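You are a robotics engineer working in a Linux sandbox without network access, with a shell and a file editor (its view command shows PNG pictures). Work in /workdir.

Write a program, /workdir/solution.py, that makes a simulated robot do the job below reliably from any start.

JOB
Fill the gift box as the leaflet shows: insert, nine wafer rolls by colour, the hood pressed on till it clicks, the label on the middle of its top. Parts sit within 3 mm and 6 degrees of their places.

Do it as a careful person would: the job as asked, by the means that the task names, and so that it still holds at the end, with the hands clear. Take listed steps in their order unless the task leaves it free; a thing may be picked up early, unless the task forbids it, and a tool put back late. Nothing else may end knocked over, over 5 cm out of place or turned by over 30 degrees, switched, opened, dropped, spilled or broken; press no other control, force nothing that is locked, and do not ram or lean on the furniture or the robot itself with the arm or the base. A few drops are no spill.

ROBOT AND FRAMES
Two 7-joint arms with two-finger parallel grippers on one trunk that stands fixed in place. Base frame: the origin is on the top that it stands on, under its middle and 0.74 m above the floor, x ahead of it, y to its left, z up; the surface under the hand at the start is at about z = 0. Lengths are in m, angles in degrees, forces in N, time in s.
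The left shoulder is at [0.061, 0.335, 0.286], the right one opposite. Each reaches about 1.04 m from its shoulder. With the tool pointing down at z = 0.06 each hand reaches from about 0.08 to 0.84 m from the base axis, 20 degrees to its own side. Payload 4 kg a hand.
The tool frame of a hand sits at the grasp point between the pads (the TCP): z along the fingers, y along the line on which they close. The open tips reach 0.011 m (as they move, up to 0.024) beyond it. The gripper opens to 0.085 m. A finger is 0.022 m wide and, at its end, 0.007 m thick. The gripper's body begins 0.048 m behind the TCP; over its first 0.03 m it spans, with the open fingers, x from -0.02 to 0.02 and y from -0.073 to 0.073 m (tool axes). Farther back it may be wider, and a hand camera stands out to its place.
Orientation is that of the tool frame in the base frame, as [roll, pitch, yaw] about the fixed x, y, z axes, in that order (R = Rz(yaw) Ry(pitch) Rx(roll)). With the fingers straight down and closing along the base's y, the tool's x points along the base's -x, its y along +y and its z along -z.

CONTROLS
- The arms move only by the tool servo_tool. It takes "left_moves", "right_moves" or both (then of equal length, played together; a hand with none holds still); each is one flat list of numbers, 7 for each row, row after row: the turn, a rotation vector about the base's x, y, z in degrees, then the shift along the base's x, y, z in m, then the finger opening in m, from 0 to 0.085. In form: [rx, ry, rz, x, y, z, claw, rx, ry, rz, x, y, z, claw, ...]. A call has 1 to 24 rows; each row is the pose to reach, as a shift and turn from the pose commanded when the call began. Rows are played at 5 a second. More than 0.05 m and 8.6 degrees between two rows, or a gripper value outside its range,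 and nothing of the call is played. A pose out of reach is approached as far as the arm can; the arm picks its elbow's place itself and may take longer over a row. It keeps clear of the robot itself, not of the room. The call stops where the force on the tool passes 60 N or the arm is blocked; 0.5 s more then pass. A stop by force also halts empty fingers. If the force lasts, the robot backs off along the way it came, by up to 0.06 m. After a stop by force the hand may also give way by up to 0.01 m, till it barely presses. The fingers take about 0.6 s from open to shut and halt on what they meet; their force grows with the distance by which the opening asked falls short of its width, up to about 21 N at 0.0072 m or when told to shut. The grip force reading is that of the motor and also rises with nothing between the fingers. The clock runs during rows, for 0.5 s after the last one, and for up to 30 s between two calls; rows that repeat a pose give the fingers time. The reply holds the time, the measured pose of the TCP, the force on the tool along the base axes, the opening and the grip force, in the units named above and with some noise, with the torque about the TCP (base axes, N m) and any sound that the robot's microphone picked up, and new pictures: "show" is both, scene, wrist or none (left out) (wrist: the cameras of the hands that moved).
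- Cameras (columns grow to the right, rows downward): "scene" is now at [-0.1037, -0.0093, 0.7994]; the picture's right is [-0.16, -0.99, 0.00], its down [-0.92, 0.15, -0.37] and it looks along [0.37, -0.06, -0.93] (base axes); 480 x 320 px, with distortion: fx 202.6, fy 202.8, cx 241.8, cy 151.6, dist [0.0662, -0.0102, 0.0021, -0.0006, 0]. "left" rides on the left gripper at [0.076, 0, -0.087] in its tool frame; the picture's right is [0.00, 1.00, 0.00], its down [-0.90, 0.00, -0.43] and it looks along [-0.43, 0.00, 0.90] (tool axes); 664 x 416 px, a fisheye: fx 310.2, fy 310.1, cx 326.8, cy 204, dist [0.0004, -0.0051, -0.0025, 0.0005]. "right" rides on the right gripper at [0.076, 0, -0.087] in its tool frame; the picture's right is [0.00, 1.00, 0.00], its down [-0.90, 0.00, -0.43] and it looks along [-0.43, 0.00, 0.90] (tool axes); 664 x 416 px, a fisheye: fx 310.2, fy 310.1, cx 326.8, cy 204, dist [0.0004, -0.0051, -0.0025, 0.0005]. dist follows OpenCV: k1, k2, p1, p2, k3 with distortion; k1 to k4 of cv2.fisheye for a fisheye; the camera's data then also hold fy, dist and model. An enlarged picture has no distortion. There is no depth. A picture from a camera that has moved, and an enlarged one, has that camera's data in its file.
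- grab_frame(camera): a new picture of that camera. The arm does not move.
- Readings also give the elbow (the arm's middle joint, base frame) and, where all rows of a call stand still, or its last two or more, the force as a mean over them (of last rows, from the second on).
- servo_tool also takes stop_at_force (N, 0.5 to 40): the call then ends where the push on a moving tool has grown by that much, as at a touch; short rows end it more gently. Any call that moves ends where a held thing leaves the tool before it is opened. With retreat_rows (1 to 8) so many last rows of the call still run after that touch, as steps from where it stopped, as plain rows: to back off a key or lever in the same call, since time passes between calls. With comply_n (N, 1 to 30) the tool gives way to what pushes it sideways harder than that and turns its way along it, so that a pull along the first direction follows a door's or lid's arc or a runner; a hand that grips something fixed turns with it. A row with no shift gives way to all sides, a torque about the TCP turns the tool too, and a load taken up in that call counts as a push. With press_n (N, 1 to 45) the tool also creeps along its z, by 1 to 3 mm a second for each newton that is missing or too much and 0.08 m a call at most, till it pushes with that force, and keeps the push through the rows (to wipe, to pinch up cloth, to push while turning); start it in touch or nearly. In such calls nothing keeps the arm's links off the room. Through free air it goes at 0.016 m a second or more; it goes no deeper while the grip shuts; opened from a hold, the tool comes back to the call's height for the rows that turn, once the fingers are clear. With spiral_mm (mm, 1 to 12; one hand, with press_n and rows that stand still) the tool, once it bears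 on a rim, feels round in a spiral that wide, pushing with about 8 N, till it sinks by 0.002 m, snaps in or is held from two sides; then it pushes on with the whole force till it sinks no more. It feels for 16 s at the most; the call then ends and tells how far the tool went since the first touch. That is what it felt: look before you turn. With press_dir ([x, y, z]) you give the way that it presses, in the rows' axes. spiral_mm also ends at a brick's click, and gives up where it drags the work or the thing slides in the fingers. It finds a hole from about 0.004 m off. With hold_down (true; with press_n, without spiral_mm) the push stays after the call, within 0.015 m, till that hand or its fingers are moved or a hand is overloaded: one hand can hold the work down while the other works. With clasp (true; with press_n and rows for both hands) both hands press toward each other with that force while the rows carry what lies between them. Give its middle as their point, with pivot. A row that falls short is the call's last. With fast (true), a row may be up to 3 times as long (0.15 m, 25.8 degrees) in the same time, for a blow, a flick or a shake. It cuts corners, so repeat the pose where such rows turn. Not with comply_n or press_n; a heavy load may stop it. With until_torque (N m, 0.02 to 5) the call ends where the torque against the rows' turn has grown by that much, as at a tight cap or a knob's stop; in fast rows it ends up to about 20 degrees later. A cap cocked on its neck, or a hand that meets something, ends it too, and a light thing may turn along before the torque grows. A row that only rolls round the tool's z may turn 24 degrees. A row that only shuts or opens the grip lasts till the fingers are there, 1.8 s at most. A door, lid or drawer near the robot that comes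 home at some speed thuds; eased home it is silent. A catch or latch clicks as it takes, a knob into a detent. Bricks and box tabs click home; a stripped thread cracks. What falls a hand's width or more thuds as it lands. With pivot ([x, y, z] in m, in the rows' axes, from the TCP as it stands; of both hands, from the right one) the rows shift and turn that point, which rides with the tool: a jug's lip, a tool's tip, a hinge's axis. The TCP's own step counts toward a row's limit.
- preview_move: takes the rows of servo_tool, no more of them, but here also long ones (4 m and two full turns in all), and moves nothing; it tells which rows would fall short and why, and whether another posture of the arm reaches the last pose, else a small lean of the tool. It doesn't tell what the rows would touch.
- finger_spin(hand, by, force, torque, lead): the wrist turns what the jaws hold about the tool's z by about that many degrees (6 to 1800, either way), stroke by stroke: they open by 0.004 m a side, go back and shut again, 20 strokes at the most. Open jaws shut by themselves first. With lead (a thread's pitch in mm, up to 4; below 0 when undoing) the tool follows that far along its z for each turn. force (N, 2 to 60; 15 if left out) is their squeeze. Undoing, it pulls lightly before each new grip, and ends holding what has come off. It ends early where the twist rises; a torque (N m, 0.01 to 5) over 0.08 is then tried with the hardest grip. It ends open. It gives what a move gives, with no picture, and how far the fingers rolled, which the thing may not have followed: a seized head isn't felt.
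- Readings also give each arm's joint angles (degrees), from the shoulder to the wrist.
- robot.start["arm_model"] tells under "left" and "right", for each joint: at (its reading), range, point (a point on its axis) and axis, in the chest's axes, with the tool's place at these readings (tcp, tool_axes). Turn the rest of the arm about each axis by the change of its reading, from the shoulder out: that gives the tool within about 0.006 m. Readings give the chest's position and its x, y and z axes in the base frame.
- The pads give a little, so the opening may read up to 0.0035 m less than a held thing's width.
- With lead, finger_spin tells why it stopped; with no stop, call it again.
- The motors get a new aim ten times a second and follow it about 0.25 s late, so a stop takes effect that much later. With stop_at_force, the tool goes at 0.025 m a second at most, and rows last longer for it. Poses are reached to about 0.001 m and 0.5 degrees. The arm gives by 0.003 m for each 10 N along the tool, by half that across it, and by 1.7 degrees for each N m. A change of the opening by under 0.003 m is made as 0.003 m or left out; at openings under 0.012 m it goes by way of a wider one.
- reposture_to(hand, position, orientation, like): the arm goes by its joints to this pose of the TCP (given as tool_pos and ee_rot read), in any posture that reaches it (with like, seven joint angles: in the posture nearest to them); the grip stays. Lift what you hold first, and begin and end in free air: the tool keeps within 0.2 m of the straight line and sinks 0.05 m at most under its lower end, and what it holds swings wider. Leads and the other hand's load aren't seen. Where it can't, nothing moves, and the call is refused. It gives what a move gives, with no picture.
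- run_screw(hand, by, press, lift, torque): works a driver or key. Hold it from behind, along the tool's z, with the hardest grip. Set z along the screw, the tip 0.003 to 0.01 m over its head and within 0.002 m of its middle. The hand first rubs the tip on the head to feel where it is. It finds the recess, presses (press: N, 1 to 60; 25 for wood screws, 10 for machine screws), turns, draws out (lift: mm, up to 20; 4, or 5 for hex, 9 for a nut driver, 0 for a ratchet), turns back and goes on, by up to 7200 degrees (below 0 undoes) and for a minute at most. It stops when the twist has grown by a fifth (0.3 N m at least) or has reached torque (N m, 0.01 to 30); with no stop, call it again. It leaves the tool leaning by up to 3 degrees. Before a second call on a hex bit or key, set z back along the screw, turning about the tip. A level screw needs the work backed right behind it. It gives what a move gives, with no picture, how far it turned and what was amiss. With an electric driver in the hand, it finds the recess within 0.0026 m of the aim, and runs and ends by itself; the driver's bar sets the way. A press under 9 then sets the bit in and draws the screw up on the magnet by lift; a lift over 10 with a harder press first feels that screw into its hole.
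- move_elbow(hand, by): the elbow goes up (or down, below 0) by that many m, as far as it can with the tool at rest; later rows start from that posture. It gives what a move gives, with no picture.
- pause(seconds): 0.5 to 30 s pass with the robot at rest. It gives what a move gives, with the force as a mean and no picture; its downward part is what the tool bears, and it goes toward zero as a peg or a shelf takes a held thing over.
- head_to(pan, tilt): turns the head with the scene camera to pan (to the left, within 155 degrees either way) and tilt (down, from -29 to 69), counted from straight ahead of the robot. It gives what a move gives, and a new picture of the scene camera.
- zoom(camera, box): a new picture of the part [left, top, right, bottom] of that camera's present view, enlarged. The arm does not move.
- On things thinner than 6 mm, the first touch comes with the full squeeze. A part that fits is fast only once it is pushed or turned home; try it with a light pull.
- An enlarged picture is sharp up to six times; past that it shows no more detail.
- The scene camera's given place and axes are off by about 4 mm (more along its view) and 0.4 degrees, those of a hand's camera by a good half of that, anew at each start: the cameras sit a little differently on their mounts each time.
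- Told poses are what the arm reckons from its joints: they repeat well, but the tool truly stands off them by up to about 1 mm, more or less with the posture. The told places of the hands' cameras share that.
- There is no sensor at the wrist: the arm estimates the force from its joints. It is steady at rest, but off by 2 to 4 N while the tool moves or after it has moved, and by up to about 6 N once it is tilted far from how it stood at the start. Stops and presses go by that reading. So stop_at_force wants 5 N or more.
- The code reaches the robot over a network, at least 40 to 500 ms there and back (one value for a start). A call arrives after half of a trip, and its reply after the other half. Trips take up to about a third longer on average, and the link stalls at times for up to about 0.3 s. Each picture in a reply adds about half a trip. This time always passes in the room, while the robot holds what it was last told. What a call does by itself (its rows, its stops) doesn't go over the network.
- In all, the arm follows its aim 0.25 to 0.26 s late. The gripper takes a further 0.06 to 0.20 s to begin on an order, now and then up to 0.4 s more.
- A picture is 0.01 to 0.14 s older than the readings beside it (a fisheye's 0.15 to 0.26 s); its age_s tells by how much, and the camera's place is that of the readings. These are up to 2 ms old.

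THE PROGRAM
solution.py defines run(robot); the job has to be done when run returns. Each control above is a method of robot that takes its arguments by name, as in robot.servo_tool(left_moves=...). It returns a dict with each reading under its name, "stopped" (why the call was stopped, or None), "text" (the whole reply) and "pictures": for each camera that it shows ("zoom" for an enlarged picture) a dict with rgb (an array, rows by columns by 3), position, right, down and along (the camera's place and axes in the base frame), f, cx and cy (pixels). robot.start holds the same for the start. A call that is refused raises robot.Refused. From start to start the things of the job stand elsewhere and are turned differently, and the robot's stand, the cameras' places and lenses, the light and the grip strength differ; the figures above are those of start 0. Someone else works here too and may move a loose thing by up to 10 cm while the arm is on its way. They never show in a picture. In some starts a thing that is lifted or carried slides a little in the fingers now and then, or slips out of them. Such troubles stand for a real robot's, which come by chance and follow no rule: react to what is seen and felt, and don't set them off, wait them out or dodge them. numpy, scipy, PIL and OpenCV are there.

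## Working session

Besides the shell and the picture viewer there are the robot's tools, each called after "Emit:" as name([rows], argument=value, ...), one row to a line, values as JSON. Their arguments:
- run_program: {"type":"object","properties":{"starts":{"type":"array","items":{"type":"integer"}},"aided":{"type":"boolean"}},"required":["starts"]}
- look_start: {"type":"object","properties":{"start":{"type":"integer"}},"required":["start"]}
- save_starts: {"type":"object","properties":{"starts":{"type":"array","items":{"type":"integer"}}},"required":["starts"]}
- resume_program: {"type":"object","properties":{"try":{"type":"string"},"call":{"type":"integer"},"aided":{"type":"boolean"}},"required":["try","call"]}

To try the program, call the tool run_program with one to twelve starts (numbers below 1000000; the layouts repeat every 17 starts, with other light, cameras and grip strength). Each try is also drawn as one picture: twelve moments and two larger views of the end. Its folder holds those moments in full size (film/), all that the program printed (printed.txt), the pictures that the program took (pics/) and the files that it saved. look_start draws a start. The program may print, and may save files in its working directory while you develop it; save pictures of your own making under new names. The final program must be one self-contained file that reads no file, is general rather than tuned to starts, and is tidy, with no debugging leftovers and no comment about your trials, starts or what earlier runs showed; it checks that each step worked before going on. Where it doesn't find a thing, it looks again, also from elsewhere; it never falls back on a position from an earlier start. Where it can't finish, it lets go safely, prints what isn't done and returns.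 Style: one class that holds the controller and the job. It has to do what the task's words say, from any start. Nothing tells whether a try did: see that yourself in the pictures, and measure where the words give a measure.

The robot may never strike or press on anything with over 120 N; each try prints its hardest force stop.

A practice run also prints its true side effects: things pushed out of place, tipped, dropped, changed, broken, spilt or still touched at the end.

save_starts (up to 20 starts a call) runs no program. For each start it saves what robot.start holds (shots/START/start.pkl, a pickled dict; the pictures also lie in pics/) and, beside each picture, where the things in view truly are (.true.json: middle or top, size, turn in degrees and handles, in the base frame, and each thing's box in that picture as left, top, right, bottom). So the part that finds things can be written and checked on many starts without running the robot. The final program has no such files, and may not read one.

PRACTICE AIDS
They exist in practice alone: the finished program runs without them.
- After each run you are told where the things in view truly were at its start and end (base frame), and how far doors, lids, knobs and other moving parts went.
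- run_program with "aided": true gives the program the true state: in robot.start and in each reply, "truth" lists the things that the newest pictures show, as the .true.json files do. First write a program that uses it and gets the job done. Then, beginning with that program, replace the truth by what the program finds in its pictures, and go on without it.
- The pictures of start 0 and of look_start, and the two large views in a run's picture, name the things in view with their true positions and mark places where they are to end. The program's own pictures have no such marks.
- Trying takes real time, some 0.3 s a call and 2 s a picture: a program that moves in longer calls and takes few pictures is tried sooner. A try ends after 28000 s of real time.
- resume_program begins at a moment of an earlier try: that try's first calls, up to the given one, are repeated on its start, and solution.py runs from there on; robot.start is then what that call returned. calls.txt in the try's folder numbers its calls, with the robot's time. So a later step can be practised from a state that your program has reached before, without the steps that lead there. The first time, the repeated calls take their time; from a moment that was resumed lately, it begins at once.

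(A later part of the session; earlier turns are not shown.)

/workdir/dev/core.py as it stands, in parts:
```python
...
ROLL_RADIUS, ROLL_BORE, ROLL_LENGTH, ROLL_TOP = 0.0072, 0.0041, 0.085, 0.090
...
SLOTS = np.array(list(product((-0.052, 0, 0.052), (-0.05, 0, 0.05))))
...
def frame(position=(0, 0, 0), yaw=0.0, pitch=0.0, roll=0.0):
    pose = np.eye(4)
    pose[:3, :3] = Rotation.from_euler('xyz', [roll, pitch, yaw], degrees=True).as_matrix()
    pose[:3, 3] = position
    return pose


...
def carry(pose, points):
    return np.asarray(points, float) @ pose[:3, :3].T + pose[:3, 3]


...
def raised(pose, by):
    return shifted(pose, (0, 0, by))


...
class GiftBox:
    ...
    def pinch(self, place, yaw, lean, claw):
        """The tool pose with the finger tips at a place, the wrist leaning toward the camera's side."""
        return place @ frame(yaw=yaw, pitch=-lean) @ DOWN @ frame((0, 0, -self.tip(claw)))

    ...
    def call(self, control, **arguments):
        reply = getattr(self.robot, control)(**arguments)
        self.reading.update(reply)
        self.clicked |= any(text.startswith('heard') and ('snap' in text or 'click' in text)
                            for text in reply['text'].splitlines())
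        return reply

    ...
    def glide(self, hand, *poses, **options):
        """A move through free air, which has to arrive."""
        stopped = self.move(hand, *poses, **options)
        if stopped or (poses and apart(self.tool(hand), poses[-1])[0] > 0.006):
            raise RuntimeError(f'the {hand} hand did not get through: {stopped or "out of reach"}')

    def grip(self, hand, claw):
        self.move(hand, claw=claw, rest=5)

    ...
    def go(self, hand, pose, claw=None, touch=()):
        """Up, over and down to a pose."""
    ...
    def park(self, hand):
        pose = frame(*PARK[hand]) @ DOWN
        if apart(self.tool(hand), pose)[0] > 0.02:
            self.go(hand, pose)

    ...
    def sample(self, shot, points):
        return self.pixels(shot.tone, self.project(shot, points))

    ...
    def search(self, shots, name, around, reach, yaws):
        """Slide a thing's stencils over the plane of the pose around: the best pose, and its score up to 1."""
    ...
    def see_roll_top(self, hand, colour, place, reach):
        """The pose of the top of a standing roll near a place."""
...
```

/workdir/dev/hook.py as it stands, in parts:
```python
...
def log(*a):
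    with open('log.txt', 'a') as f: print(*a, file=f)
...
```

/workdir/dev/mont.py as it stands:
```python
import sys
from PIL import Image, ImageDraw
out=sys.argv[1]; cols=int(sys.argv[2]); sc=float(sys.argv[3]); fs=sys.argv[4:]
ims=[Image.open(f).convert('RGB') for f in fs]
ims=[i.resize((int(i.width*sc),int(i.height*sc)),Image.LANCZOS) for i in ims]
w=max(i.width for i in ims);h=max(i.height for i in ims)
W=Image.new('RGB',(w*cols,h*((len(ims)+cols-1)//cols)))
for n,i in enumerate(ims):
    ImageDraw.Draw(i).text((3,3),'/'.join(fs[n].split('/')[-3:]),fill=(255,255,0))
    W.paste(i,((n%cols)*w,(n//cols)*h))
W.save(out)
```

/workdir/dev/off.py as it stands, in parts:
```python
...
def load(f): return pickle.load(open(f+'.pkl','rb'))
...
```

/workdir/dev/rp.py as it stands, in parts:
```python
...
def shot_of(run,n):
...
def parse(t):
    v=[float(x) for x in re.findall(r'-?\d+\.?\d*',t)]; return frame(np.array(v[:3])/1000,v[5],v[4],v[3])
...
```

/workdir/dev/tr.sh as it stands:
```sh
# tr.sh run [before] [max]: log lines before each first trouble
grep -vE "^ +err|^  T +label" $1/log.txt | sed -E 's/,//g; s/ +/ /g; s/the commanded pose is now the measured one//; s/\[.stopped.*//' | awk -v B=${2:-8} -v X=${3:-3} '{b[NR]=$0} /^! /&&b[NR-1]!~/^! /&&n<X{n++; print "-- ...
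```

```bash
cd /workdir; grep -n "STOP" runs/033_start10/log.txt | sed -E 's/,//g' | cut -c1-60,105-260; echo; grep -B8 -A8 -E "STOP.*(over|passed|limit|blocked|6[0-9] N)" runs/033_start10/log.txt | grep -v " err" | sed -E 's/,//g' | cut -c1-200 | head -20;  sed -n '/#10[5-9] /,/#121 /p' runs/033_start2/log.txt | grep -v " err" | sed -E 's/,//g' | cut -c1-260 | head -24; bash dev/tr.sh runs/033_start3 8 4 | tail -9
```

```text
92:  #55 144s ser r [267.2 10.8 52.3] [-179.8 -0.7 177.9] F  7} STOP stopped in row 13 (right hand): the force on the tool changed by as much as was asked; the commanded pose now lies on the row's line as far along a
107:  #62 158s ser r [263.3 10.7 51.7] [179.9 4.5 177.6] F [7} STOP stopped in row 13 (right hand): the force on the tool changed by as much as was asked; the commanded pose now lies on the row's line as far along as
530:  #282 576s ser r [265.5 11.8 121.2] [179.8 0.0 -3.1] F 5} STOP stopped in row 11 (right hand): the force on the tool changed by as much as was asked; the commanded pose now lies on the row's line as far along as
535:  #284 579s ser r [265.4 12.3 119.6] [179.9 0.0 -2.6] F ess_dir': [0 0 -1]} STOP stopped in row 5 (right hand): the force on the tool passed its limit at 60 N (the readings are from after the stop); the commanded

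  z280 fit insert 0.89 [264.9 11.1 4.2|0.0 0.0 -2.8] d [0.5 0.6 0.2|0.0 0.0 -0.5] 
  #281 573s ser r [265.7 11.5 137.9] [-179.7 0.0 -2.6] F [-0.5 -0.4 0.8] g 0.0 29.6   
  #282 576s ser r [265.5 11.8 121.2] [179.8 0.0 -3.1] F [-3.2 1.0 1.0] g 0.0 32.0 {'stop_at_force': 5} STOP stopped in row 11 (right hand): the force on the tool changed by as much as was asked; the c
  #283 578s ser r [265.9 11.0 123.7] [179.9 -0.1 -2.6] F [-2.2 1.5 1.2] g 0.0 30.4   
  HEARD servo_tool ['heard'] ['heard: snap']
  #284 579s ser r [265.4 12.3 119.6] [179.9 0.0 -2.6] F [-2.3 0.5 3.2] g 0.0 31.9 {'press_n': 20 'press_dir': [0 0 -1]} STOP stopped in row 5 (right hand): the force on the tool passed its limit at 60
  #285 581s ser r [266.5 11.7 141.8] [-180.0 -0.1 -2.6] F [-1.7 -1.2 -3.1] g 0.0 30.0   ['stops so far: 1 the hardest at 60 N']
> place_label #285 []
> fetch_label #285 []
  #286 582s ser r [266.0 12.3 150.7] [179.9 -0.1 -2.6] F [-1.8 1.3 0.1] g 0.0 29.5   ['stops so far: 1 the hardest at 60 N']
  #287 584s ser r [266.1 12.3 150.5] [179.9 -0.1 -2.6] F [-1.9 1.3 0.0] g 85.1 0.1   ['stops so far: 1 the hardest at 60 N']
  #288 588s rep r [411.8 30.1 149.7] [179.9 0.2 45.6] F [-3.5 2.6 0.0] g 85.1 0.0 [44 35 -2 88 1 57 -1]  ['stops so far: 1 the hardest at 60 N']
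  #105 238s rep r [212.6 -168.5 149.8] [-180.0 8.1 44.9] F [0.1 -0.2 0.5] g 30.0 0.1 [45 9 -1 131 0 47 -1]  
  #106 239s ser r [213.4 -169.5 140.8] [-179.9 8.1 44.8] F [-0.6 -0.7 1.6] g 30.0 0.1   
  z107 search pink 0.53 [215.7 -166.9 90.0|0.0 0.0 0.0]
  z107 fit roll top 0.95 [214.9 -167.7 90.0|0.0 0.0 0.0] d [-0.8 -0.8 0.0|0.0 0.0 0.0] 
  #108 242s ser r [216.4 -166.2 100.4] [179.7 7.8 45.3] F [1.3 -1.1 2.5] g 30.0 0.1   
  #109 244s ser r [216.4 -166.1 100.5] [179.8 7.8 45.3] F [1.2 -1.2 2.6] g 13.7 3.0  STOP stopped in row 5 (right hand): the held thing left the tool; the commanded pose is now the measured one ['stopped in row 5 (right hand): the held thing left the tool; the
  #110 246s ser r [216.3 -166.3 136.2] [179.8 7.7 45.3] F [-0.6 -0.5 0.6] g 13.1 4.5   
> sink_roll #110 ['right' 0 90]
  #111 247s ser r [216.5 -166.3 222.1] [179.8 7.6 45.2] F [0.4 0.6 1.9] g 13.1 4.3   
  #112 249s rep r [301.9 -26.7 221.2] [179.7 7.9 45.3] F [-0.4 0.9 0.4] g 13.1 4.3 [49 21 -1 96 0 69 -5]  
  #113 251s ser r [301.9 -27.1 221.3] [179.7 7.8 44.8] F [1.2 0.6 0.3] g 13.1 4.1   
  z114 fit pink 0.99 [300.1 -28.5 209.8|-0.0 -1.0 -135.5] d [-0.0 -0.4 -1.0|-0.1 -1.0 0.0] 
  z114 fit insert 0.99 [245.6 8.5 4.2|0.0 0.0 134.8] d [0.7 0.5 0.2|0.0 0.0 0.0] 
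  #115 253s ser r [300.3 -27.5 145.7] [180.0 6.8 44.8] F [-1.0 1.5 0.4] g 13.1 3.9   
  z116 fit pink 0.99 [298.7 -28.8 134.2|-0.2 0.2 -135.5] d [0.0 0.1 -0.0|0.1 0.1 0.0] 
  z116 fit insert 1.00 [245.8 8.6 4.3|0.0 0.0 134.8] d [-0.0 -0.2 0.3|0.0 0.0 0.0] 
  #117 255s ser r [302.4 -25.7 135.6] [179.6 7.1 45.3] F [1.2 -0.1 2.0] g 13.1 4.5   
  #118 258s ser r [300.5 -27.4 126.0] [179.6 7.1 45.3] F [0.1 -0.6 0.4] g 13.1 4.5 {'stop_at_force': 6}  
  #119 261s ser r [300.6 -27.2 105.6] [179.9 6.8 45.0] F [-0.1 0.1 1.9] g 13.1 4.2 {'stop_at_force': 6}  
  #120 263s ser r [300.6 -27.2 105.6] [179.9 6.8 45.0] F [-0.2 0.2 1.9] g 20.7 0.1   
  #121 265s ser r [300.7 -27.1 151.1] [179.9 6.8 45.0] F [0.2 -0.2 1.3] g 20.7 0.0   
< plan_roll ['right' 0 270 '[-6.4 0.0 10.6|180.0 20.0 180.0]' 0 90]
 #83 169s ser r [216.6 -273.0 190.0] [179.9 0.0 19.9] F [2.3 -0.2 0.1] g 29.5 0.1 
 #84 172s rep r [160.8 -214.5 150.0] [179.9 20.1 90.3] F [2.8 0.3 -1.5] g 29.5 0.1 [62 9 -3 136 11 53 16] 
 #85 173s ser r [161.2 -215.1 141.2] [179.9 20.0 89.6] F [1.1 0.6 -0.1] g 29.5 0.1 
 z86 search pink 0.34 [165.0 -215.5 90.0|0.0 0.0 0.0]
 z86 fit roll top 0.95 [165.0 -217.7 90.0|0.0 0.0 0.0] d [-0.0 -2.2 0.0|0.0 0.0 0.0] 
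! place_roll: the pink roll does not stand where it should
 T trouble base [212 -76 10] yaw -91.0 tilt 0 z [0 20] | nsert [212 -76 19] yaw 90.0 tilt 0 z [4 34] | roll [165 -218 48] yaw -90.0 tilt 0 z [5 90] | roll [165 -270 48] y
! place_rolls: the pink roll does not stand where it should
```

```bash
cd /workdir; ls runs/033_start2/z1[4-9]*.png | tr '\n' ' '; python dev/mont.py /tmp/m.png 3 0.6 runs/033_start2/z145.png runs/033_start2/z168.png runs/033_start2/z116.png; grep -n "" runs/033_start2/calls.txt | sed -n 146,148p | cut -c1-300; for r in 018_start1 019_start9 019_start16 033_start3 033_start10 033_start2; do echo -n "$r: "; grep -E " g (4[3-7])\.[0-9] " runs/$r/log.txt | head -1 | grep -oE " g [0-9.]+ [0-9.]+" | tr '\n' ' '; grep -A3 "fit roll top" runs/$r/log.txt | grep -v " err" | grep -oE " g 1[0-9]\.[0-9] [0-9.]+( +STOP)?" | tr -d '\n'; grep -B1 -A1 "> sink_roll" runs/$r/log.txt >/dev/null; echo;  grep -B3 "> sink_roll" runs/$r/log.txt | grep -oE " g 1[0-9]\.[0-9] [0-9.]+( +STOP)?" | tr -d '\n'; echo; done
```

```text
runs/033_start2/z141.png runs/033_start2/z145.png runs/033_start2/z154.png runs/033_start2/z155.png runs/033_start2/z156.png runs/033_start2/z157.png runs/033_start2/z158.png runs/033_start2/z159.png runs/033_start2/z160.png runs/033_start2/z164.png runs/033_start2/z168.png runs/033_start2/z177.png runs/033_start2/z178.png runs/033_start2/z179.png runs/033_start2/z180.png runs/033_start2/z181.png runs/033_start2/z182.png runs/033_start2/z183.png runs/033_start2/z187.png runs/033_start2/z191.png 146:146 303.3 s servo_tool
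147:147 305.9 s servo_tool
148:148 306.1 s grab_frame
018_start1:  g 46.8 6.0 
 g 13.7 3.4 g 13.7 3.2 g 13.7 3.5 g 13.7 3.7 g 14.0 2.7 g 14.0 2.4 g 14.0 3.9 g 14.0 3.9 g 14.0 3.4 g 14.0 3.8 g 13.7 3.6 g 13.7 4.1 g 13.7 2.5 g 13.7 3.0 g 14.0 4.3 g 14.0 3.6 g 14.0 4.2 g 14.0 3.8
019_start9:  g 46.9 5.8  g 13.6 3.0 g 13.6 2.7 g 13.6 4.2 g 13.6 2.8 g 13.6 2.7 g 13.6 2.3 g 14.1 3.0 g 13.6 3.4 g 13.6 2.3
 g 13.6 3.0 g 13.6 3.1 g 13.6 2.7 g 13.6 2.5 g 13.6 4.2 g 13.6 3.7 g 13.6 2.8 g 13.6 2.7 g 13.6 2.7 g 13.6 3.5 g 13.6 2.3 g 13.6 2.5 g 14.1 3.0 g 14.1 3.2 g 13.6 3.4 g 13.6 3.8 g 13.6 2.3 g 13.6 2.5
019_start16:  g 46.7 7.6  g 13.6 3.5 g 13.1 2.9 g 13.1 3.7 g 13.6 3.8 g 13.6 3.9 g 13.1 3.5 g 13.6 4.0 g 13.6 3.3 g 13.6 3.3
 g 13.6 3.5 g 13.6 4.0 g 13.1 2.9 g 13.1 3.5 g 13.1 3.7 g 13.1 3.5 g 13.6 3.8 g 13.6 3.8 g 13.6 3.9 g 13.6 4.7 g 13.1 3.5 g 13.1 3.7 g 13.6 4.0 g 13.6 3.0 g 13.6 3.3 g 13.6 3.7 g 13.6 3.3 g 13.6 3.4
033_start3:  g 46.7 6.5  g 14.0 4.0 g 13.2 4.3 g 13.5 4.1 g 14.0 3.3 g 13.2 3.7 g 14.0 4.2 g 13.5 4.7 g 13.5 3.2 g 14.0 3.6
 g 14.0 4.0 g 14.0 3.3 g 13.2 4.3 g 13.2 4.4 g 13.5 4.1 g 13.5 4.4 g 14.0 3.3 g 14.0 3.3 g 13.2 3.7 g 13.2 4.2 g 14.0 4.2 g 14.0 4.1 g 13.5 4.7 g 13.5 4.7 g 13.5 3.2 g 13.5 3.1 g 14.0 3.6 g 14.0 3.5
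033_start10:  g 46.5 11.5  g 13.2 5.4 g 13.7 5.3 g 13.2 4.0 g 13.7 4.5 g 13.2 7.0 g 12.9 5.7 g 13.7 4.6 g 13.2 4.4 g 13.2 4.1
 g 13.2 5.4 g 13.2 5.0 g 13.7 5.3 g 13.7 4.4 g 13.2 4.0 g 13.2 3.7 g 13.7 4.5 g 13.7 4.7 g 13.2 7.0 g 13.2 6.4 g 12.9 5.7 g 12.9 5.6 g 13.7 4.6 g 13.7 4.2 g 13.2 4.4 g 13.2 4.1 g 13.2 4.1 g 13.2 3.7
033_start2:  g 46.7 8.1  g 13.7 3.0  STOP g 13.7 3.6 g 12.3 0.0  STOP g 12.0 0.5 g 12.0 0.8 g 12.0 0.2
 g 13.7 3.0  STOP g 13.1 4.5 g 13.7 3.6 g 13.7 3.6
```

View /tmp/m.png

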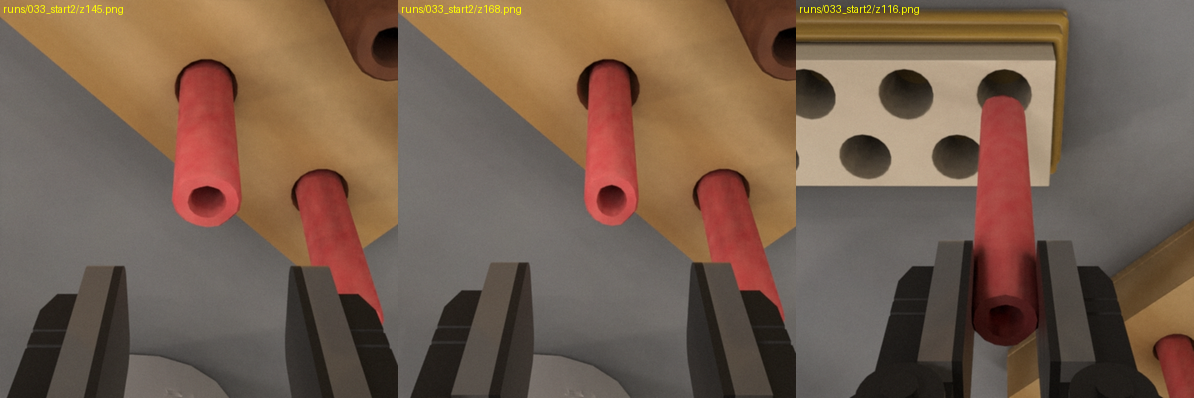

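```bash
cd /workdir; sed -n '/#4[4-9] /,/> place_rolls/p' runs/033_start10/log.txt | grep -E "fit insert|stop_at|^>" | sed -E 's/,//g; s/STOP.*/STOP/' | cut -c1-170 | head -20; grep -E "fit (pink|green|choc|hood|label)" runs/033_start10/log.txt | sed -E 's/\[.*\] d /d /' | tr '\n' ' ' | cut -c1-2200; cat dev/e5.py | head -20; cat dev/build.py
```

```text
  #46 114s ser r [201.6 267.6 39.9] [-179.9 -0.1 -60.6] F [-3.0 1.7 1.6] g 61.3 0.0 {'stop_at_force': 10}  
> aim_part #48 ['right' 180]
  z52 fit insert 0.86 [273.3 110.8 124.5|-0.1 -0.5 -1.9] d [1.2 0.1 -0.5|0.0 -0.4 -0.1] 
  #55 144s ser r [267.2 10.8 52.3] [-179.8 -0.7 177.9] F [-1.5 1.1 0.2] g 46.5 11.2 {'stop_at_force': 7} STOP
> aim_part #55 ['right' 180]
  z59 fit insert 0.91 [263.6 -88.9 125.6|-0.1 5.3 -1.9] d [-1.8 -0.1 0.1|-0.2 5.2 -0.0] 
  #62 158s ser r [263.3 10.7 51.7] [179.9 4.5 177.6] F [-3.5 1.5 0.5] g 46.5 11.4 {'stop_at_force': 7} STOP
> aim_part #62 ['right' 180]
  z66 fit insert 0.88 [268.2 110.8 124.7|-0.2 5.1 -1.9] d [-2.1 -0.0 0.1|-0.2 5.3 -0.1] 
  #69 172s ser r [261.2 10.5 45.4] [179.9 10.2 177.9] F [-1.6 0.3 1.6] g 46.5 11.8 {'stop_at_force': 7}  
  z73 fit insert 1.00 [264.5 10.3 4.8|-0.1 0.3 -2.0] d [-1.6 0.1 0.8|-0.1 0.3 0.0] 
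> place_rolls #73 ['pink']
  z42 fit hood 0.74 d [-1.8 0.8 0.0|0.0 0.0 0.3]    z87 fit pink 0.95 d [0.1 0.6 0.7|-0.7 -0.2 0.0]    z89 fit pink 0.95 d [0.0 0.0 -0.1|-0.1 0.4 -0.0]    z106 fit pink 0.95 d [-0.0 0.1 -1.1|-0.5 -0.9 0.0]    z108 fit pink 0.96 d [0.0 0.2 0.1|0.1 0.3 0.0]    z125 fit pink 0.96 d [-0.1 0.4 -2.1|0.2 -1.2 -0.0]    z127 fit pink 0.98 d [0.0 -0.1 0.0|0.0 0.0 0.0]    z144 fit pink 0.94 d [0.0 0.2 0.2|-0.5 -1.0 0.0]    z146 fit pink 0.98 d [0.0 0.2 -0.0|0.0 0.1 0.0]    z167 fit chocolate 0.89 d [-0.1 0.2 -0.9|-0.6 -1.1 0.0]    z169 fit chocolate 0.96 d [0.0 -0.0 -0.2|0.2 0.3 0.0]    z186 fit chocolate 0.80 d [-0.0 0.5 -1.1|-0.7 -0.8 0.0]    z188 fit chocolate 0.86 d [0.1 0.2 0.4|-0.1 0.2 -0.0]    z209 fit green 0.93 d [-0.0 0.4 -1.0|-1.0 -0.9 0.0]    z211 fit green 0.95 d [0.0 -0.0 0.2|-0.1 0.3 -0.0]    z228 fit green 0.96 d [-0.1 0.1 -2.0|-0.2 -0.7 0.0]    z230 fit green 0.96 d [-0.0 -0.1 -0.1|0.1 0.2 0.0]    z247 fit green 0.95 d [0.1 0.4 -0.8|-0.6 -0.7 0.0]    z249 fit green 0.96 d [-0.1 -0.3 -0.2|0.1 0.2 0.0]    z259 fit hood 0.76 d [0.2 0.4 0.0|0.0 0.0 -0.0]    z261 fit hood 0.72 d [-0.2 0.0 0.0|0.0 0.0 -0.0]    z269 fit hood 0.69 d [-0.7 -0.2 -1.0|-0.1 -0.1 0.1]    z272 fit hood 0.61 d [1.0 0.1 0.5|-0.1 0.1 0.0]    z303 fit label 0.89 d [1.3 -1.9 0.8|0.0 0.0 0.0]    z324 fit label 0.90 d [-2.1 0.1 -1.6|-0.0 0.0 -0.0]    z328 fit label 1.00 d [-2.0 0.2 -1.3|-0.0 0.0 -0.0]    z343 fit label 0.98 d [-0.0 1.5 1.0|0.0 0.0 -0.0]    z367 fit label 1.00 d [1.2 0.3 0.5|0.0 0.0 0.0]  
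V = {9:(1,1,20,.008), 111:(1,1,20,.0105), 179:(-1,1,20,.014)}
way, keep, tilt, out = V[K]; log('VARIANT', V[K])
g.homes = {}
g.unfold()
g.call('head_to', pan=0, tilt=60)
from_truth(g, g.robot.start['truth'])
for h in HANDS: g.park(h)
T = truth(g, 'start', 'label'); from_truth(g, T)
lab = [t for t in T if t['name']=='gift label'][0]
home = g.at['block'] = frame((*lab['centre'][:2], 0), yaw_of(g.at['block'])) @ frame((0,.025,0))
holder, hand, flip = 'left', 'right', -90
hold = g.pinch(frame((0, -.004, 0.02)), -90, 12, .07)
up = 0
spot = home @ frame(yaw=105)
g.go(holder, raised(home@hold, .05), OPEN); g.glide(holder, home@hold, step=.01); g.seize(holder, 'block', home, .06); del g.at['block']
g.glide(holder, *[g.tool_for(holder, p) for p in g.slide_way(home, spot)+[raised(spot, up)]], step=.012)
if not keep: g.release(holder, OPEN); g.park(holder)
T = truth(g, 'turned', 'label'); lab = [t for t in T if t['name']=='gift label'][0]
spot = frame((*lab['centre'][:2], lab['centre'][2]-.0463), lab['yaw']) @ frame((0,.025,0))
H = spot @ frame(LABEL_ON_BLOCK, 90) @ frame((-0.008, 0, 0.0005))
import sys, os
s=''.join(open('dev/parts/%s.py'%n).read() for n in ('a_head','b_motion','c_vision','d_job'))
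open('dev/core.py','w').write(s)
if len(sys.argv)>1:
    s+=open('dev/hook.py').read()
    if os.environ.get('SKIP'): s=s.replace('SKIP = False','SKIP = True')
    if sys.argv[1]=='exp': s=s.replace('EXP = None','EXP = %r'%open(sys.argv[2]).read())
    if len(sys.argv)>3: s=s.replace('RESUME = None','RESUME = %r'%((sys.argv[2],open(sys.argv[3]).read() if sys.argv[3].endswith('.py') else sys.argv[3]),))
open('solution.py','w').write(s); compile(s,'solution.py','exec')
```

```bash
cd /workdir; for r in runs/01[3-9]_* runs/03[1-3]_*; do [ -f $r/log.txt ] || continue; awk -v r=$r '/^> aim_part/{n++} /^> place_(rolls|hood)/{if(s)print r, "aims",n, "first",substr(f,index(f," d ")), "| final",substr(s,index(s," d ")), "|", substr(b,index(b," d ")), p; exit} /fit insert/&&n{if(!f)f=$0; s=$0} /fit base/{b=$0} /^< plan_part/{p=$0}' $r/log.txt | sed -E 's/ +/ /g; s/runs.//; s/< plan_part//' | cut -c1-220; done
```

```text
018_start1 aims 1 first d [0.2 -0.1 -0.6|0.2 -0.4 0.2] | final d [0.0 -0.1 1.4|0.2 -0.1 0.4] | d [-0.3 0.2 0.0|0.0 0.0 -0.1]  ['right', '[0.0 0.0 39.8|180.0 0.0 180.0]', 180]
019_start16 aims 2 first d [-0.1 -0.2 0.1|0.2 0.2 -0.0] | final d [1.5 -0.0 1.8|0.1 -0.7 0.1] | d [0.5 -0.2 0.0|0.0 0.0 0.0]  ['left', '[0.0 0.0 39.8|180.0 0.0 -0.0]', 0]
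019_start9 aims 1 first d [-0.1 -0.2 -0.5|0.1 0.4 0.0] | final d [0.2 0.6 0.8|0.4 -0.2 -0.3] | d [0.2 0.1 0.0|0.0 0.0 -0.1]  ['right', '[0.0 0.0 39.8|180.0 0.0 -0.0]', 0]
032_start0 aims 1 first d [-0.3 0.4 -0.2|0.0 -0.2 0.2] | final d [-1.4 0.2 0.6|0.1 0.3 -0.4] | d [-0.6 0.1 0.0|0.0 0.0 -0.0]  ['right', '[0.0 0.0 39.8|180.0 0.0 180.0]', 0]
032_start10 aims 3 first d [1.0 0.4 -0.7|-0.3 -0.5 0.1] | final d [-1.3 -0.2 1.1|-0.1 0.3 0.0] | d [0.5 -0.4 0.0|0.0 0.0 -0.0]  ['right', '[0.0 0.0 39.8|180.0 0.0 180.0]', 180]
032_start14 aims 1 first d [0.7 0.3 -0.4|-0.0 -0.6 -0.3] | final d [-0.3 -0.0 1.4|0.5 0.4 0.2] | d [-0.1 -0.4 0.0|0.0 0.0 0.2]  ['right', '[0.0 0.0 39.8|180.0 0.0 180.0]', 180]
032_start9 aims 1 first d [-0.2 -0.2 -0.6|-0.0 0.3 0.0] | final d [0.3 -0.1 0.7|0.1 -0.4 0.2] | d [0.4 -0.5 0.0|0.0 0.0 -0.1]  ['right', '[0.0 0.0 39.8|180.0 0.0 -0.0]', 0]
033_start10 aims 3 first d [1.2 0.1 -0.5|0.0 -0.4 -0.1] | final d [-1.6 0.1 0.8|-0.1 0.3 0.0] | d [1.1 -0.5 0.0|0.0 0.0 0.1]  ['right', '[0.0 0.0 39.8|180.0 0.0 180.0]', 180]
033_start2 aims 3 first d [0.6 0.0 -0.3|0.0 -0.4 0.0] | final d [-1.1 -0.0 0.9|0.1 0.3 0.1] | d [-0.7 -0.1 0.0|0.0 0.0 0.1]  ['right', '[0.0 0.0 39.8|180.0 0.0 180.0]', 0]
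033_start3 aims 1 first d [0.7 0.1 -0.5|-0.0 -0.5 -0.1] | final d [-0.3 0.2 0.5|0.2 0.2 0.3] | d [-0.2 -0.2 0.0|0.0 0.0 0.0]  ['right', '[3.0 0.0 41.1|180.0 -8.0 180.0]', 0]
```

```bash
cd /workdir; ls runs/033_start2/s*place_roll*.pkl | head -3; ls runs/033_start10/s*place_roll*.pkl | head -3; cat > dev/e6.py <<'E'
hand='right'
def close(targets, rep=2):
    rows=[]
    for c in targets: rows += [0,0,0,0,0,0,c]*rep
    rows += [0,0,0,0,0,0,targets[-1]]*3
    r=g.call('servo_tool', right_moves=rows); g.claw[hand]=targets[-1]
    return '%.1f/%.1f%s' % (r['right_finger_gap']*1000, r['right_finger_force'], '!' if r['stopped'] else '')
globals().update(locals())
g.park('left')
for slot, mode in ((1,'step'),(2,'fast'),(4,'step'),(5,'fast'),(7,'one'),(8,'one')):
    colour=g.stock[slot]; hold=g.pinch(frame((0.0007,0,-0.0132)),0,8,0)
    top=frame(carry(g.at['rack'],(*SLOTS[slot],ROLL_TOP)),225)
    g.go(hand, raised(top@hold,.04), .03)
    top=g.see_roll_top(hand,colour,top[:3,3],.014)@frame(yaw=225)
    g.glide(hand, raised(top@hold,.025), top@hold, step=.01)
    out=[]
    for c in (.0135,.0135,.013,.013,.0125,.0125,.012,.012,.011,.011,.010,.009,.008,.0135):
        close([.03 if mode=='fast' else .0225],2)
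        out.append('%.1f:'%(c*1000)+close([c] if mode=='fast' else [c+.0031,c] if mode=='one' else [c+.0062,c+.0031,c], 3))
    close([.03])
    log('GRIP',slot,mode,' '.join(out))
    g.glide(hand, raised(top@hold,.04))
g.grip(hand,0); log('GRIP G',g.reading['right_finger_force'])
E
```

```text
runs/033_start2/s099_place_rolls.pkl
runs/033_start2/s103_place_roll.pkl
runs/033_start2/s122_place_roll.pkl
runs/033_start10/s073_place_rolls.pkl
runs/033_start10/s076_place_roll.pkl
runs/033_start10/s095_place_roll.pkl
```

```bash
cd /workdir; python dev/build.py dev /workdir/runs/033_start2/s103_place_roll.pkl dev/e6.py
```

```text
(no output)
```

Emit:
resume_program(try="033_start2", call=103, aided=true)

```text
start 2: the program ran to its end; ended at 696 s after 211 calls; force stops 0; side effects: gift pink broken; gift chocolate broken; gift green broken; gift green broken; picture: runs/034_start2/film.png
truly, at the start (base frame, m): gift box base middle [0.245, 0.01, 0.01], turned -46.0 degrees; holed insert middle [0.216, 0.294, 0.015], turned -84.0 degrees; pink wafer roll middle [0.215, -0.168, 0.048], turned -90.0 degrees; pink wafer roll middle [0.215, -0.22, 0.048], turned -90.0 degrees; pink wafer roll middle [0.215, -0.272, 0.048], turned -90.0 degrees; pink wafer roll middle [0.265, -0.168, 0.048], turned -90.0 degrees; chocolate wafer roll middle [0.265, -0.22, 0.048], turned -90.0 degrees; chocolate wafer roll middle [0.265, -0.272, 0.048], turned -90.0 degrees; green wafer roll middle [0.315, -0.168, 0.048], turned -90.0 degrees; green wafer roll middle [0.315, -0.22, 0.048], turned -90.0 degrees; green wafer roll middle [0.315, -0.272, 0.048], turned -90.0 degrees; gift label middle [0.362, 0.056, 0.046], turned -67.0 degrees; clear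 hood middle [0.298, 0.275, 0.043], turned -93.0 degrees; label block middle [0.386, 0.066, 0.023], turned -67.0 degrees; leaflet middle [0.59, -0.071, 0.133], turned -90.0 degrees; roll rack middle [0.265, -0.22, 0.015], turned -90.0 degrees
truly, at the end (base frame, m): gift box base middle [0.246, 0.008, 0.01], turned -45.0 degrees; holed insert middle [0.246, 0.008, 0.019], turned 135.0 degrees; pink wafer roll middle [0.215, -0.168, 0.048], turned -90.0 degrees; pink wafer roll middle [0.215, -0.22, 0.048], turned -90.0 degrees; pink wafer roll middle [0.215, -0.272, 0.048], turned -90.0 degrees; pink wafer roll middle [0.265, -0.168, 0.048], turned -90.0 degrees; chocolate wafer roll middle [0.265, -0.22, 0.048], turned -90.0 degrees; chocolate wafer roll middle [0.265, -0.272, 0.048], turned -90.0 degrees; green wafer roll middle [0.316, -0.168, 0.048], turned -90.0 degrees; green wafer roll middle [0.315, -0.22, 0.048], turned -90.0 degrees; green wafer roll middle [0.315, -0.272, 0.048], turned -90.0 degrees; gift label middle [0.362, 0.056, 0.046], turned -67.0 degrees; clear hood middle [0.375, 0.255, 0.043], turned -101.0 degrees; roll rack middle [0.265, -0.22, 0.015], turned -90.0 degrees; leaflet middle [0.59, -0.071, 0.133], turned -90.0 degrees; tea towel middle [0.224, 0.569, 0.023], its own corners [[0.287, 0.671, 0.034], [0.172, 0.653, 0.001], [0.217, 0.522, 0.058], [0.321, 0.506, 0.005]], 26% lying open
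```

```bash
cd /workdir; grep -h "GRIP\|Error" runs/034_*/log.txt
```

```text
GRIP 1 step 13.5:13.1/0.0! 13.5:14.1/0.3 13.0:13.1/0.6 13.0:13.7/0.8 12.5:13.1/0.8! 12.5:12.7/1.2 12.0:12.7/0.8! 12.0:12.7/1.5 11.0:12.0/3.0 11.0:12.0/3.9 10.0:11.2/1.2! 9.0:10.8/7.0 8.0:10.4/9.4 13.5:14.1/0.0
GRIP 2 fast 13.5:13.1/0.0! 13.5:13.7/0.6 13.0:13.1/1.2 13.0:13.7/0.9 12.5:13.1/1.3 12.5:12.7/1.6 12.0:12.7/1.8 12.0:12.7/2.3 11.0:12.3/3.5 11.0:12.0/3.5 10.0:11.6/7.0 9.0:11.6/7.6 8.0:11.2/11.3 13.5:13.7/0.4
GRIP 4 step 13.5:13.1/0.0! 13.5:14.1/0.9 13.0:13.1/1.3 13.0:13.7/1.0 12.5:13.1/1.3! 12.5:13.7/1.3 12.0:12.0/0.0! 12.0:12.3/1.1 11.0:11.6/1.9 11.0:11.6/2.2 10.0:11.6/2.8! 9.0:10.4/8.0 8.0:10.1/9.3 13.5:13.7/0.0
GRIP 5 fast 13.5:13.1/0.1! 13.5:14.1/0.6 13.0:13.1/1.2 13.0:14.1/0.7 12.5:12.7/1.5! 12.5:13.1/0.8 12.0:12.3/0.0! 12.0:12.3/0.9 11.0:12.3/2.9! 11.0:12.0/2.9! 10.0:11.6/3.6 9.0:10.8/8.4 8.0:10.8/9.0 13.5:13.1/0.1
GRIP 7 one 13.5:14.1/2.1 13.5:13.7/0.7! 13.0:13.7/1.2 13.0:13.1/0.9! 12.5:13.1/1.2 12.5:13.1/2.0 12.0:12.7/2.0 12.0:12.7/2.2 11.0:12.0/5.2 11.0:12.0/5.3 10.0:12.0/6.4 9.0:11.6/9.3 8.0:11.2/10.7 13.5:14.1/0.1
GRIP 8 one 13.5:13.7/0.6! 13.5:14.1/0.3 13.0:13.7/1.1 13.0:14.1/1.0 12.5:12.7/1.5! 12.5:13.1/0.7 12.0:14.4/0.4! 12.0:12.7/1.1 11.0:12.0/2.1 11.0:12.0/2.5 10.0:10.1/18.9! 9.0:10.8/6.0 8.0:10.8/8.1 13.5:13.1/0.0
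GRIP G 17.1
```

```bash
cd /workdir; grep -c HEARD runs/034_start2/log.txt; grep HEARD runs/034_start2/log.txt | sort | uniq -c | cut -c1-150;  grep -E "^  #" runs/034_start2/log.txt | sed -E 's/,//g; s/STOP.*/STOP/' | awk '{print $1,$2,$5,$6,$7,$12,$13,$14,$16,$17,$18}' | sed -n 3,34p; grep -h "STOP" runs/034_start2/log.txt | grep -oE "stopped in row [0-9]+" | sort | uniq -c; grep -n "grip\|claw\|finger" start0/*.txt 2>/dev/null | head; python - <<'E'
import pickle
for i in (2,10):
    s=pickle.load(open('/workdir/shots/%d/start.pkl'%i,'rb')); print(i,[k for k in s][:40] if i==2 else '', s['right_finger_gap'])
E
```

```text
0
#106 239s [263.0 -167.9 140.6] [-0.1 -1.0 1.8] 30.0 0.2 
#108 242s [266.1 -165.9 100.3] [0.7 1.5 0.3] 30.0 0.1 
#109 243s [266.2 -165.9 100.4] [0.4 0.4 0.5] 22.8 0.1 
#110 246s [266.1 -165.9 100.5] [0.6 0.6 0.6] 13.1 0.0 STOP
#111 248s [266.1 -165.9 100.4] [0.5 0.7 0.5] 22.4 0.1 
#112 252s [266.1 -165.9 100.4] [0.5 0.5 0.5] 14.1 0.3 
#113 253s [266.1 -165.9 100.4] [0.6 0.6 0.5] 22.8 0.1 
#114 257s [266.1 -165.9 100.4] [0.5 0.6 0.5] 13.1 0.6 
#115 258s [266.1 -165.9 100.4] [0.6 0.5 0.4] 22.4 0.0 
#116 262s [266.1 -165.9 100.4] [0.6 0.6 0.6] 13.7 0.8 
#117 264s [266.1 -165.9 100.4] [0.4 0.5 0.5] 22.8 0.0 
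#118 266s [266.0 -165.9 100.4] [0.4 0.5 0.5] 13.1 0.8 STOP
#119 268s [266.0 -165.9 100.4] [0.7 0.5 0.4] 22.0 0.0 
#120 272s [266.0 -165.9 100.4] [0.4 0.5 0.6] 12.7 1.2 
#121 274s [266.0 -165.9 100.4] [0.6 0.5 0.6] 22.8 0.1 
#122 277s [266.0 -165.9 100.4] [0.6 0.5 0.5] 12.7 0.8 STOP
#123 279s [266.0 -165.9 100.4] [0.4 0.7 0.6] 22.8 0.0 
#124 282s [266.0 -165.9 100.4] [0.6 0.6 0.6] 12.7 1.5 
#125 284s [266.0 -165.9 100.4] [0.7 0.6 0.7] 22.4 0.0 
#126 288s [266.0 -165.9 100.4] [0.6 0.7 0.8] 12.0 3.0 
#127 290s [266.0 -165.9 100.4] [0.6 0.6 0.6] 22.8 0.0 
#128 293s [266.0 -165.9 100.5] [0.7 0.7 0.9] 12.0 3.9 
#129 295s [266.0 -165.9 100.5] [0.6 0.6 0.6] 22.8 0.2 
#130 299s [266.0 -165.8 100.6] [0.9 0.2 0.6] 11.2 1.2 STOP
#131 301s [265.9 -165.8 100.5] [0.9 0.3 0.7] 22.4 0.0 
#132 304s [265.9 -165.8 100.6] [0.9 0.3 1.0] 10.8 7.0 
#133 307s [265.9 -165.8 100.6] [0.9 0.3 0.7] 22.4 0.0 
#134 310s [265.9 -165.8 100.7] [0.9 0.4 0.7] 10.4 9.4 
#135 312s [265.9 -165.8 100.6] [0.7 0.3 0.6] 23.2 0.1 
#136 315s [265.9 -165.8 100.6] [0.7 0.3 0.7] 14.1 0.0 
#137 318s [265.9 -165.8 100.6] [0.9 0.3 0.5] 30.0 0.1 
#138 319s [266.2 -165.6 140.6] [0.0 1.4 0.6] 30.0 0.0 
     16 stopped in row 12
      2 stopped in row 5
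     10 stopped in row 6
     12 stopped in row 9
2 ['stopped', 'text', 'time', 'left_tool_pos', 'left_ee_rot', 'left_contact_force', 'left_ft_torque', 'left_finger_gap', 'left_finger_force', 'left_joint angles', 'left_elbow', 'right_tool_pos', 'right_ee_rot', 'right_contact_force', 'right_ft_torque', 'right_finger_gap', 'right_finger_force', 'right_joint angles', 'right_elbow', 'chest position', 'chest axes', 'head pan, tilt', 'pictures', 'arm_model'] 0.0851
10  0.0851
```

```bash
cd /workdir; cat > dev/t2.py <<'E'
exec(open('dev/rp.py').read())
def width(g,s,top,colour):
    eye=g.eye(s); f=np.degrees(np.arctan2(*(eye[:2,3]-top[:2,3])[::-1])); side=frame(top[:3,3],f); w=[]
    ys=np.linspace(-.012,.012,241)
    for z in (-.016,-.02,-.024,-.028):
        t=g.sample(s,carry(side,np.c_[0*ys,ys,0*ys+z])); v=gaussian_filter1d(np.nan_to_num(t),1.5,axis=0,order=1); r=norm(v*(1.5,1,.5),axis=1)
        a=ys[35:75][r[35:75].argmax()]; b=ys[165:205][r[165:205].argmax()]; w.append(b-a)
    return np.median(w)*1000
for run in sys.argv[1:]:
    out=[]; L=open(run+'/log.txt').read().split('> place_roll #')[1:]
    for part in L:
        colour=re.search(r"\['(\w+)'\]",part)[1]; ws=[]
        for m in re.finditer(r'  z(\d+) fit roll top ([\d.]+) (\[.*?\])',part):
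            g,s=shot_of(run,int(m[1])); ws.append('%.1f'%width(g,s,parse(m[3]),colour))
        m=re.search(r' g (1\d\.\d [\d.]+)',part)
        out.append(colour[0]+' '+'>'.join(ws)+' (%s)'%(m[1] if m else ''))
    print(run,' | '.join(out))
E
python dev/t2.py runs/033_start10 runs/033_start3 runs/033_start2 runs/019_start9
```

```text
runs/033_start10 p 14.4>14.3 (13.2 5.4) | p 15.1>15.0 (13.7 5.3) | p 15.4>15.3 (13.2 4.0) | p 15.6>15.8 (13.7 4.5) | c 15.1>15.0 (13.2 7.0) | c 15.2>15.1 (12.9 5.7) | g 15.0>15.1 (13.7 4.6) | g 15.4>15.2 (13.2 4.4) | g 15.4>15.3 (13.2 4.1)
runs/033_start3 p 14.5 () | p 14.6 () | p 14.5>14.4 (14.0 4.0) | p 15.3>15.2 (13.2 4.3) | p 15.5>15.3 (13.5 4.1) | p 15.7>15.6 (14.0 3.3) | c 15.9>15.9 (13.2 3.7) | c 15.5>15.5 (14.0 4.2) | g 14.6>14.6 (13.5 4.7) | g 15.6>15.6 (13.5 3.2) | g 15.2>14.9 (14.0 3.6)
runs/033_start2 p 15.3>15.1 (13.7 3.0) | p 16.0>15.8 (13.7 3.6) | p 15.3 (12.3 0.0) | p 12.1 (12.0 0.5) | p 12.0 (12.0 0.8) | p 12.1 (12.0 0.2)
runs/019_start9 p 15.9>15.8 (13.6 3.0) | p 15.4>15.1 (13.6 2.7) | p 15.5>15.4 (13.6 4.2) | p 15.4>15.2 (13.6 2.8) | c 15.9>15.8 (13.6 2.7) | c 16.0>15.7 (13.6 2.3) | g 15.5>15.7 (14.1 3.0) | g 15.4>15.3 (13.6 3.4) | g 15.4>15.2 (13.6 2.3)
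```

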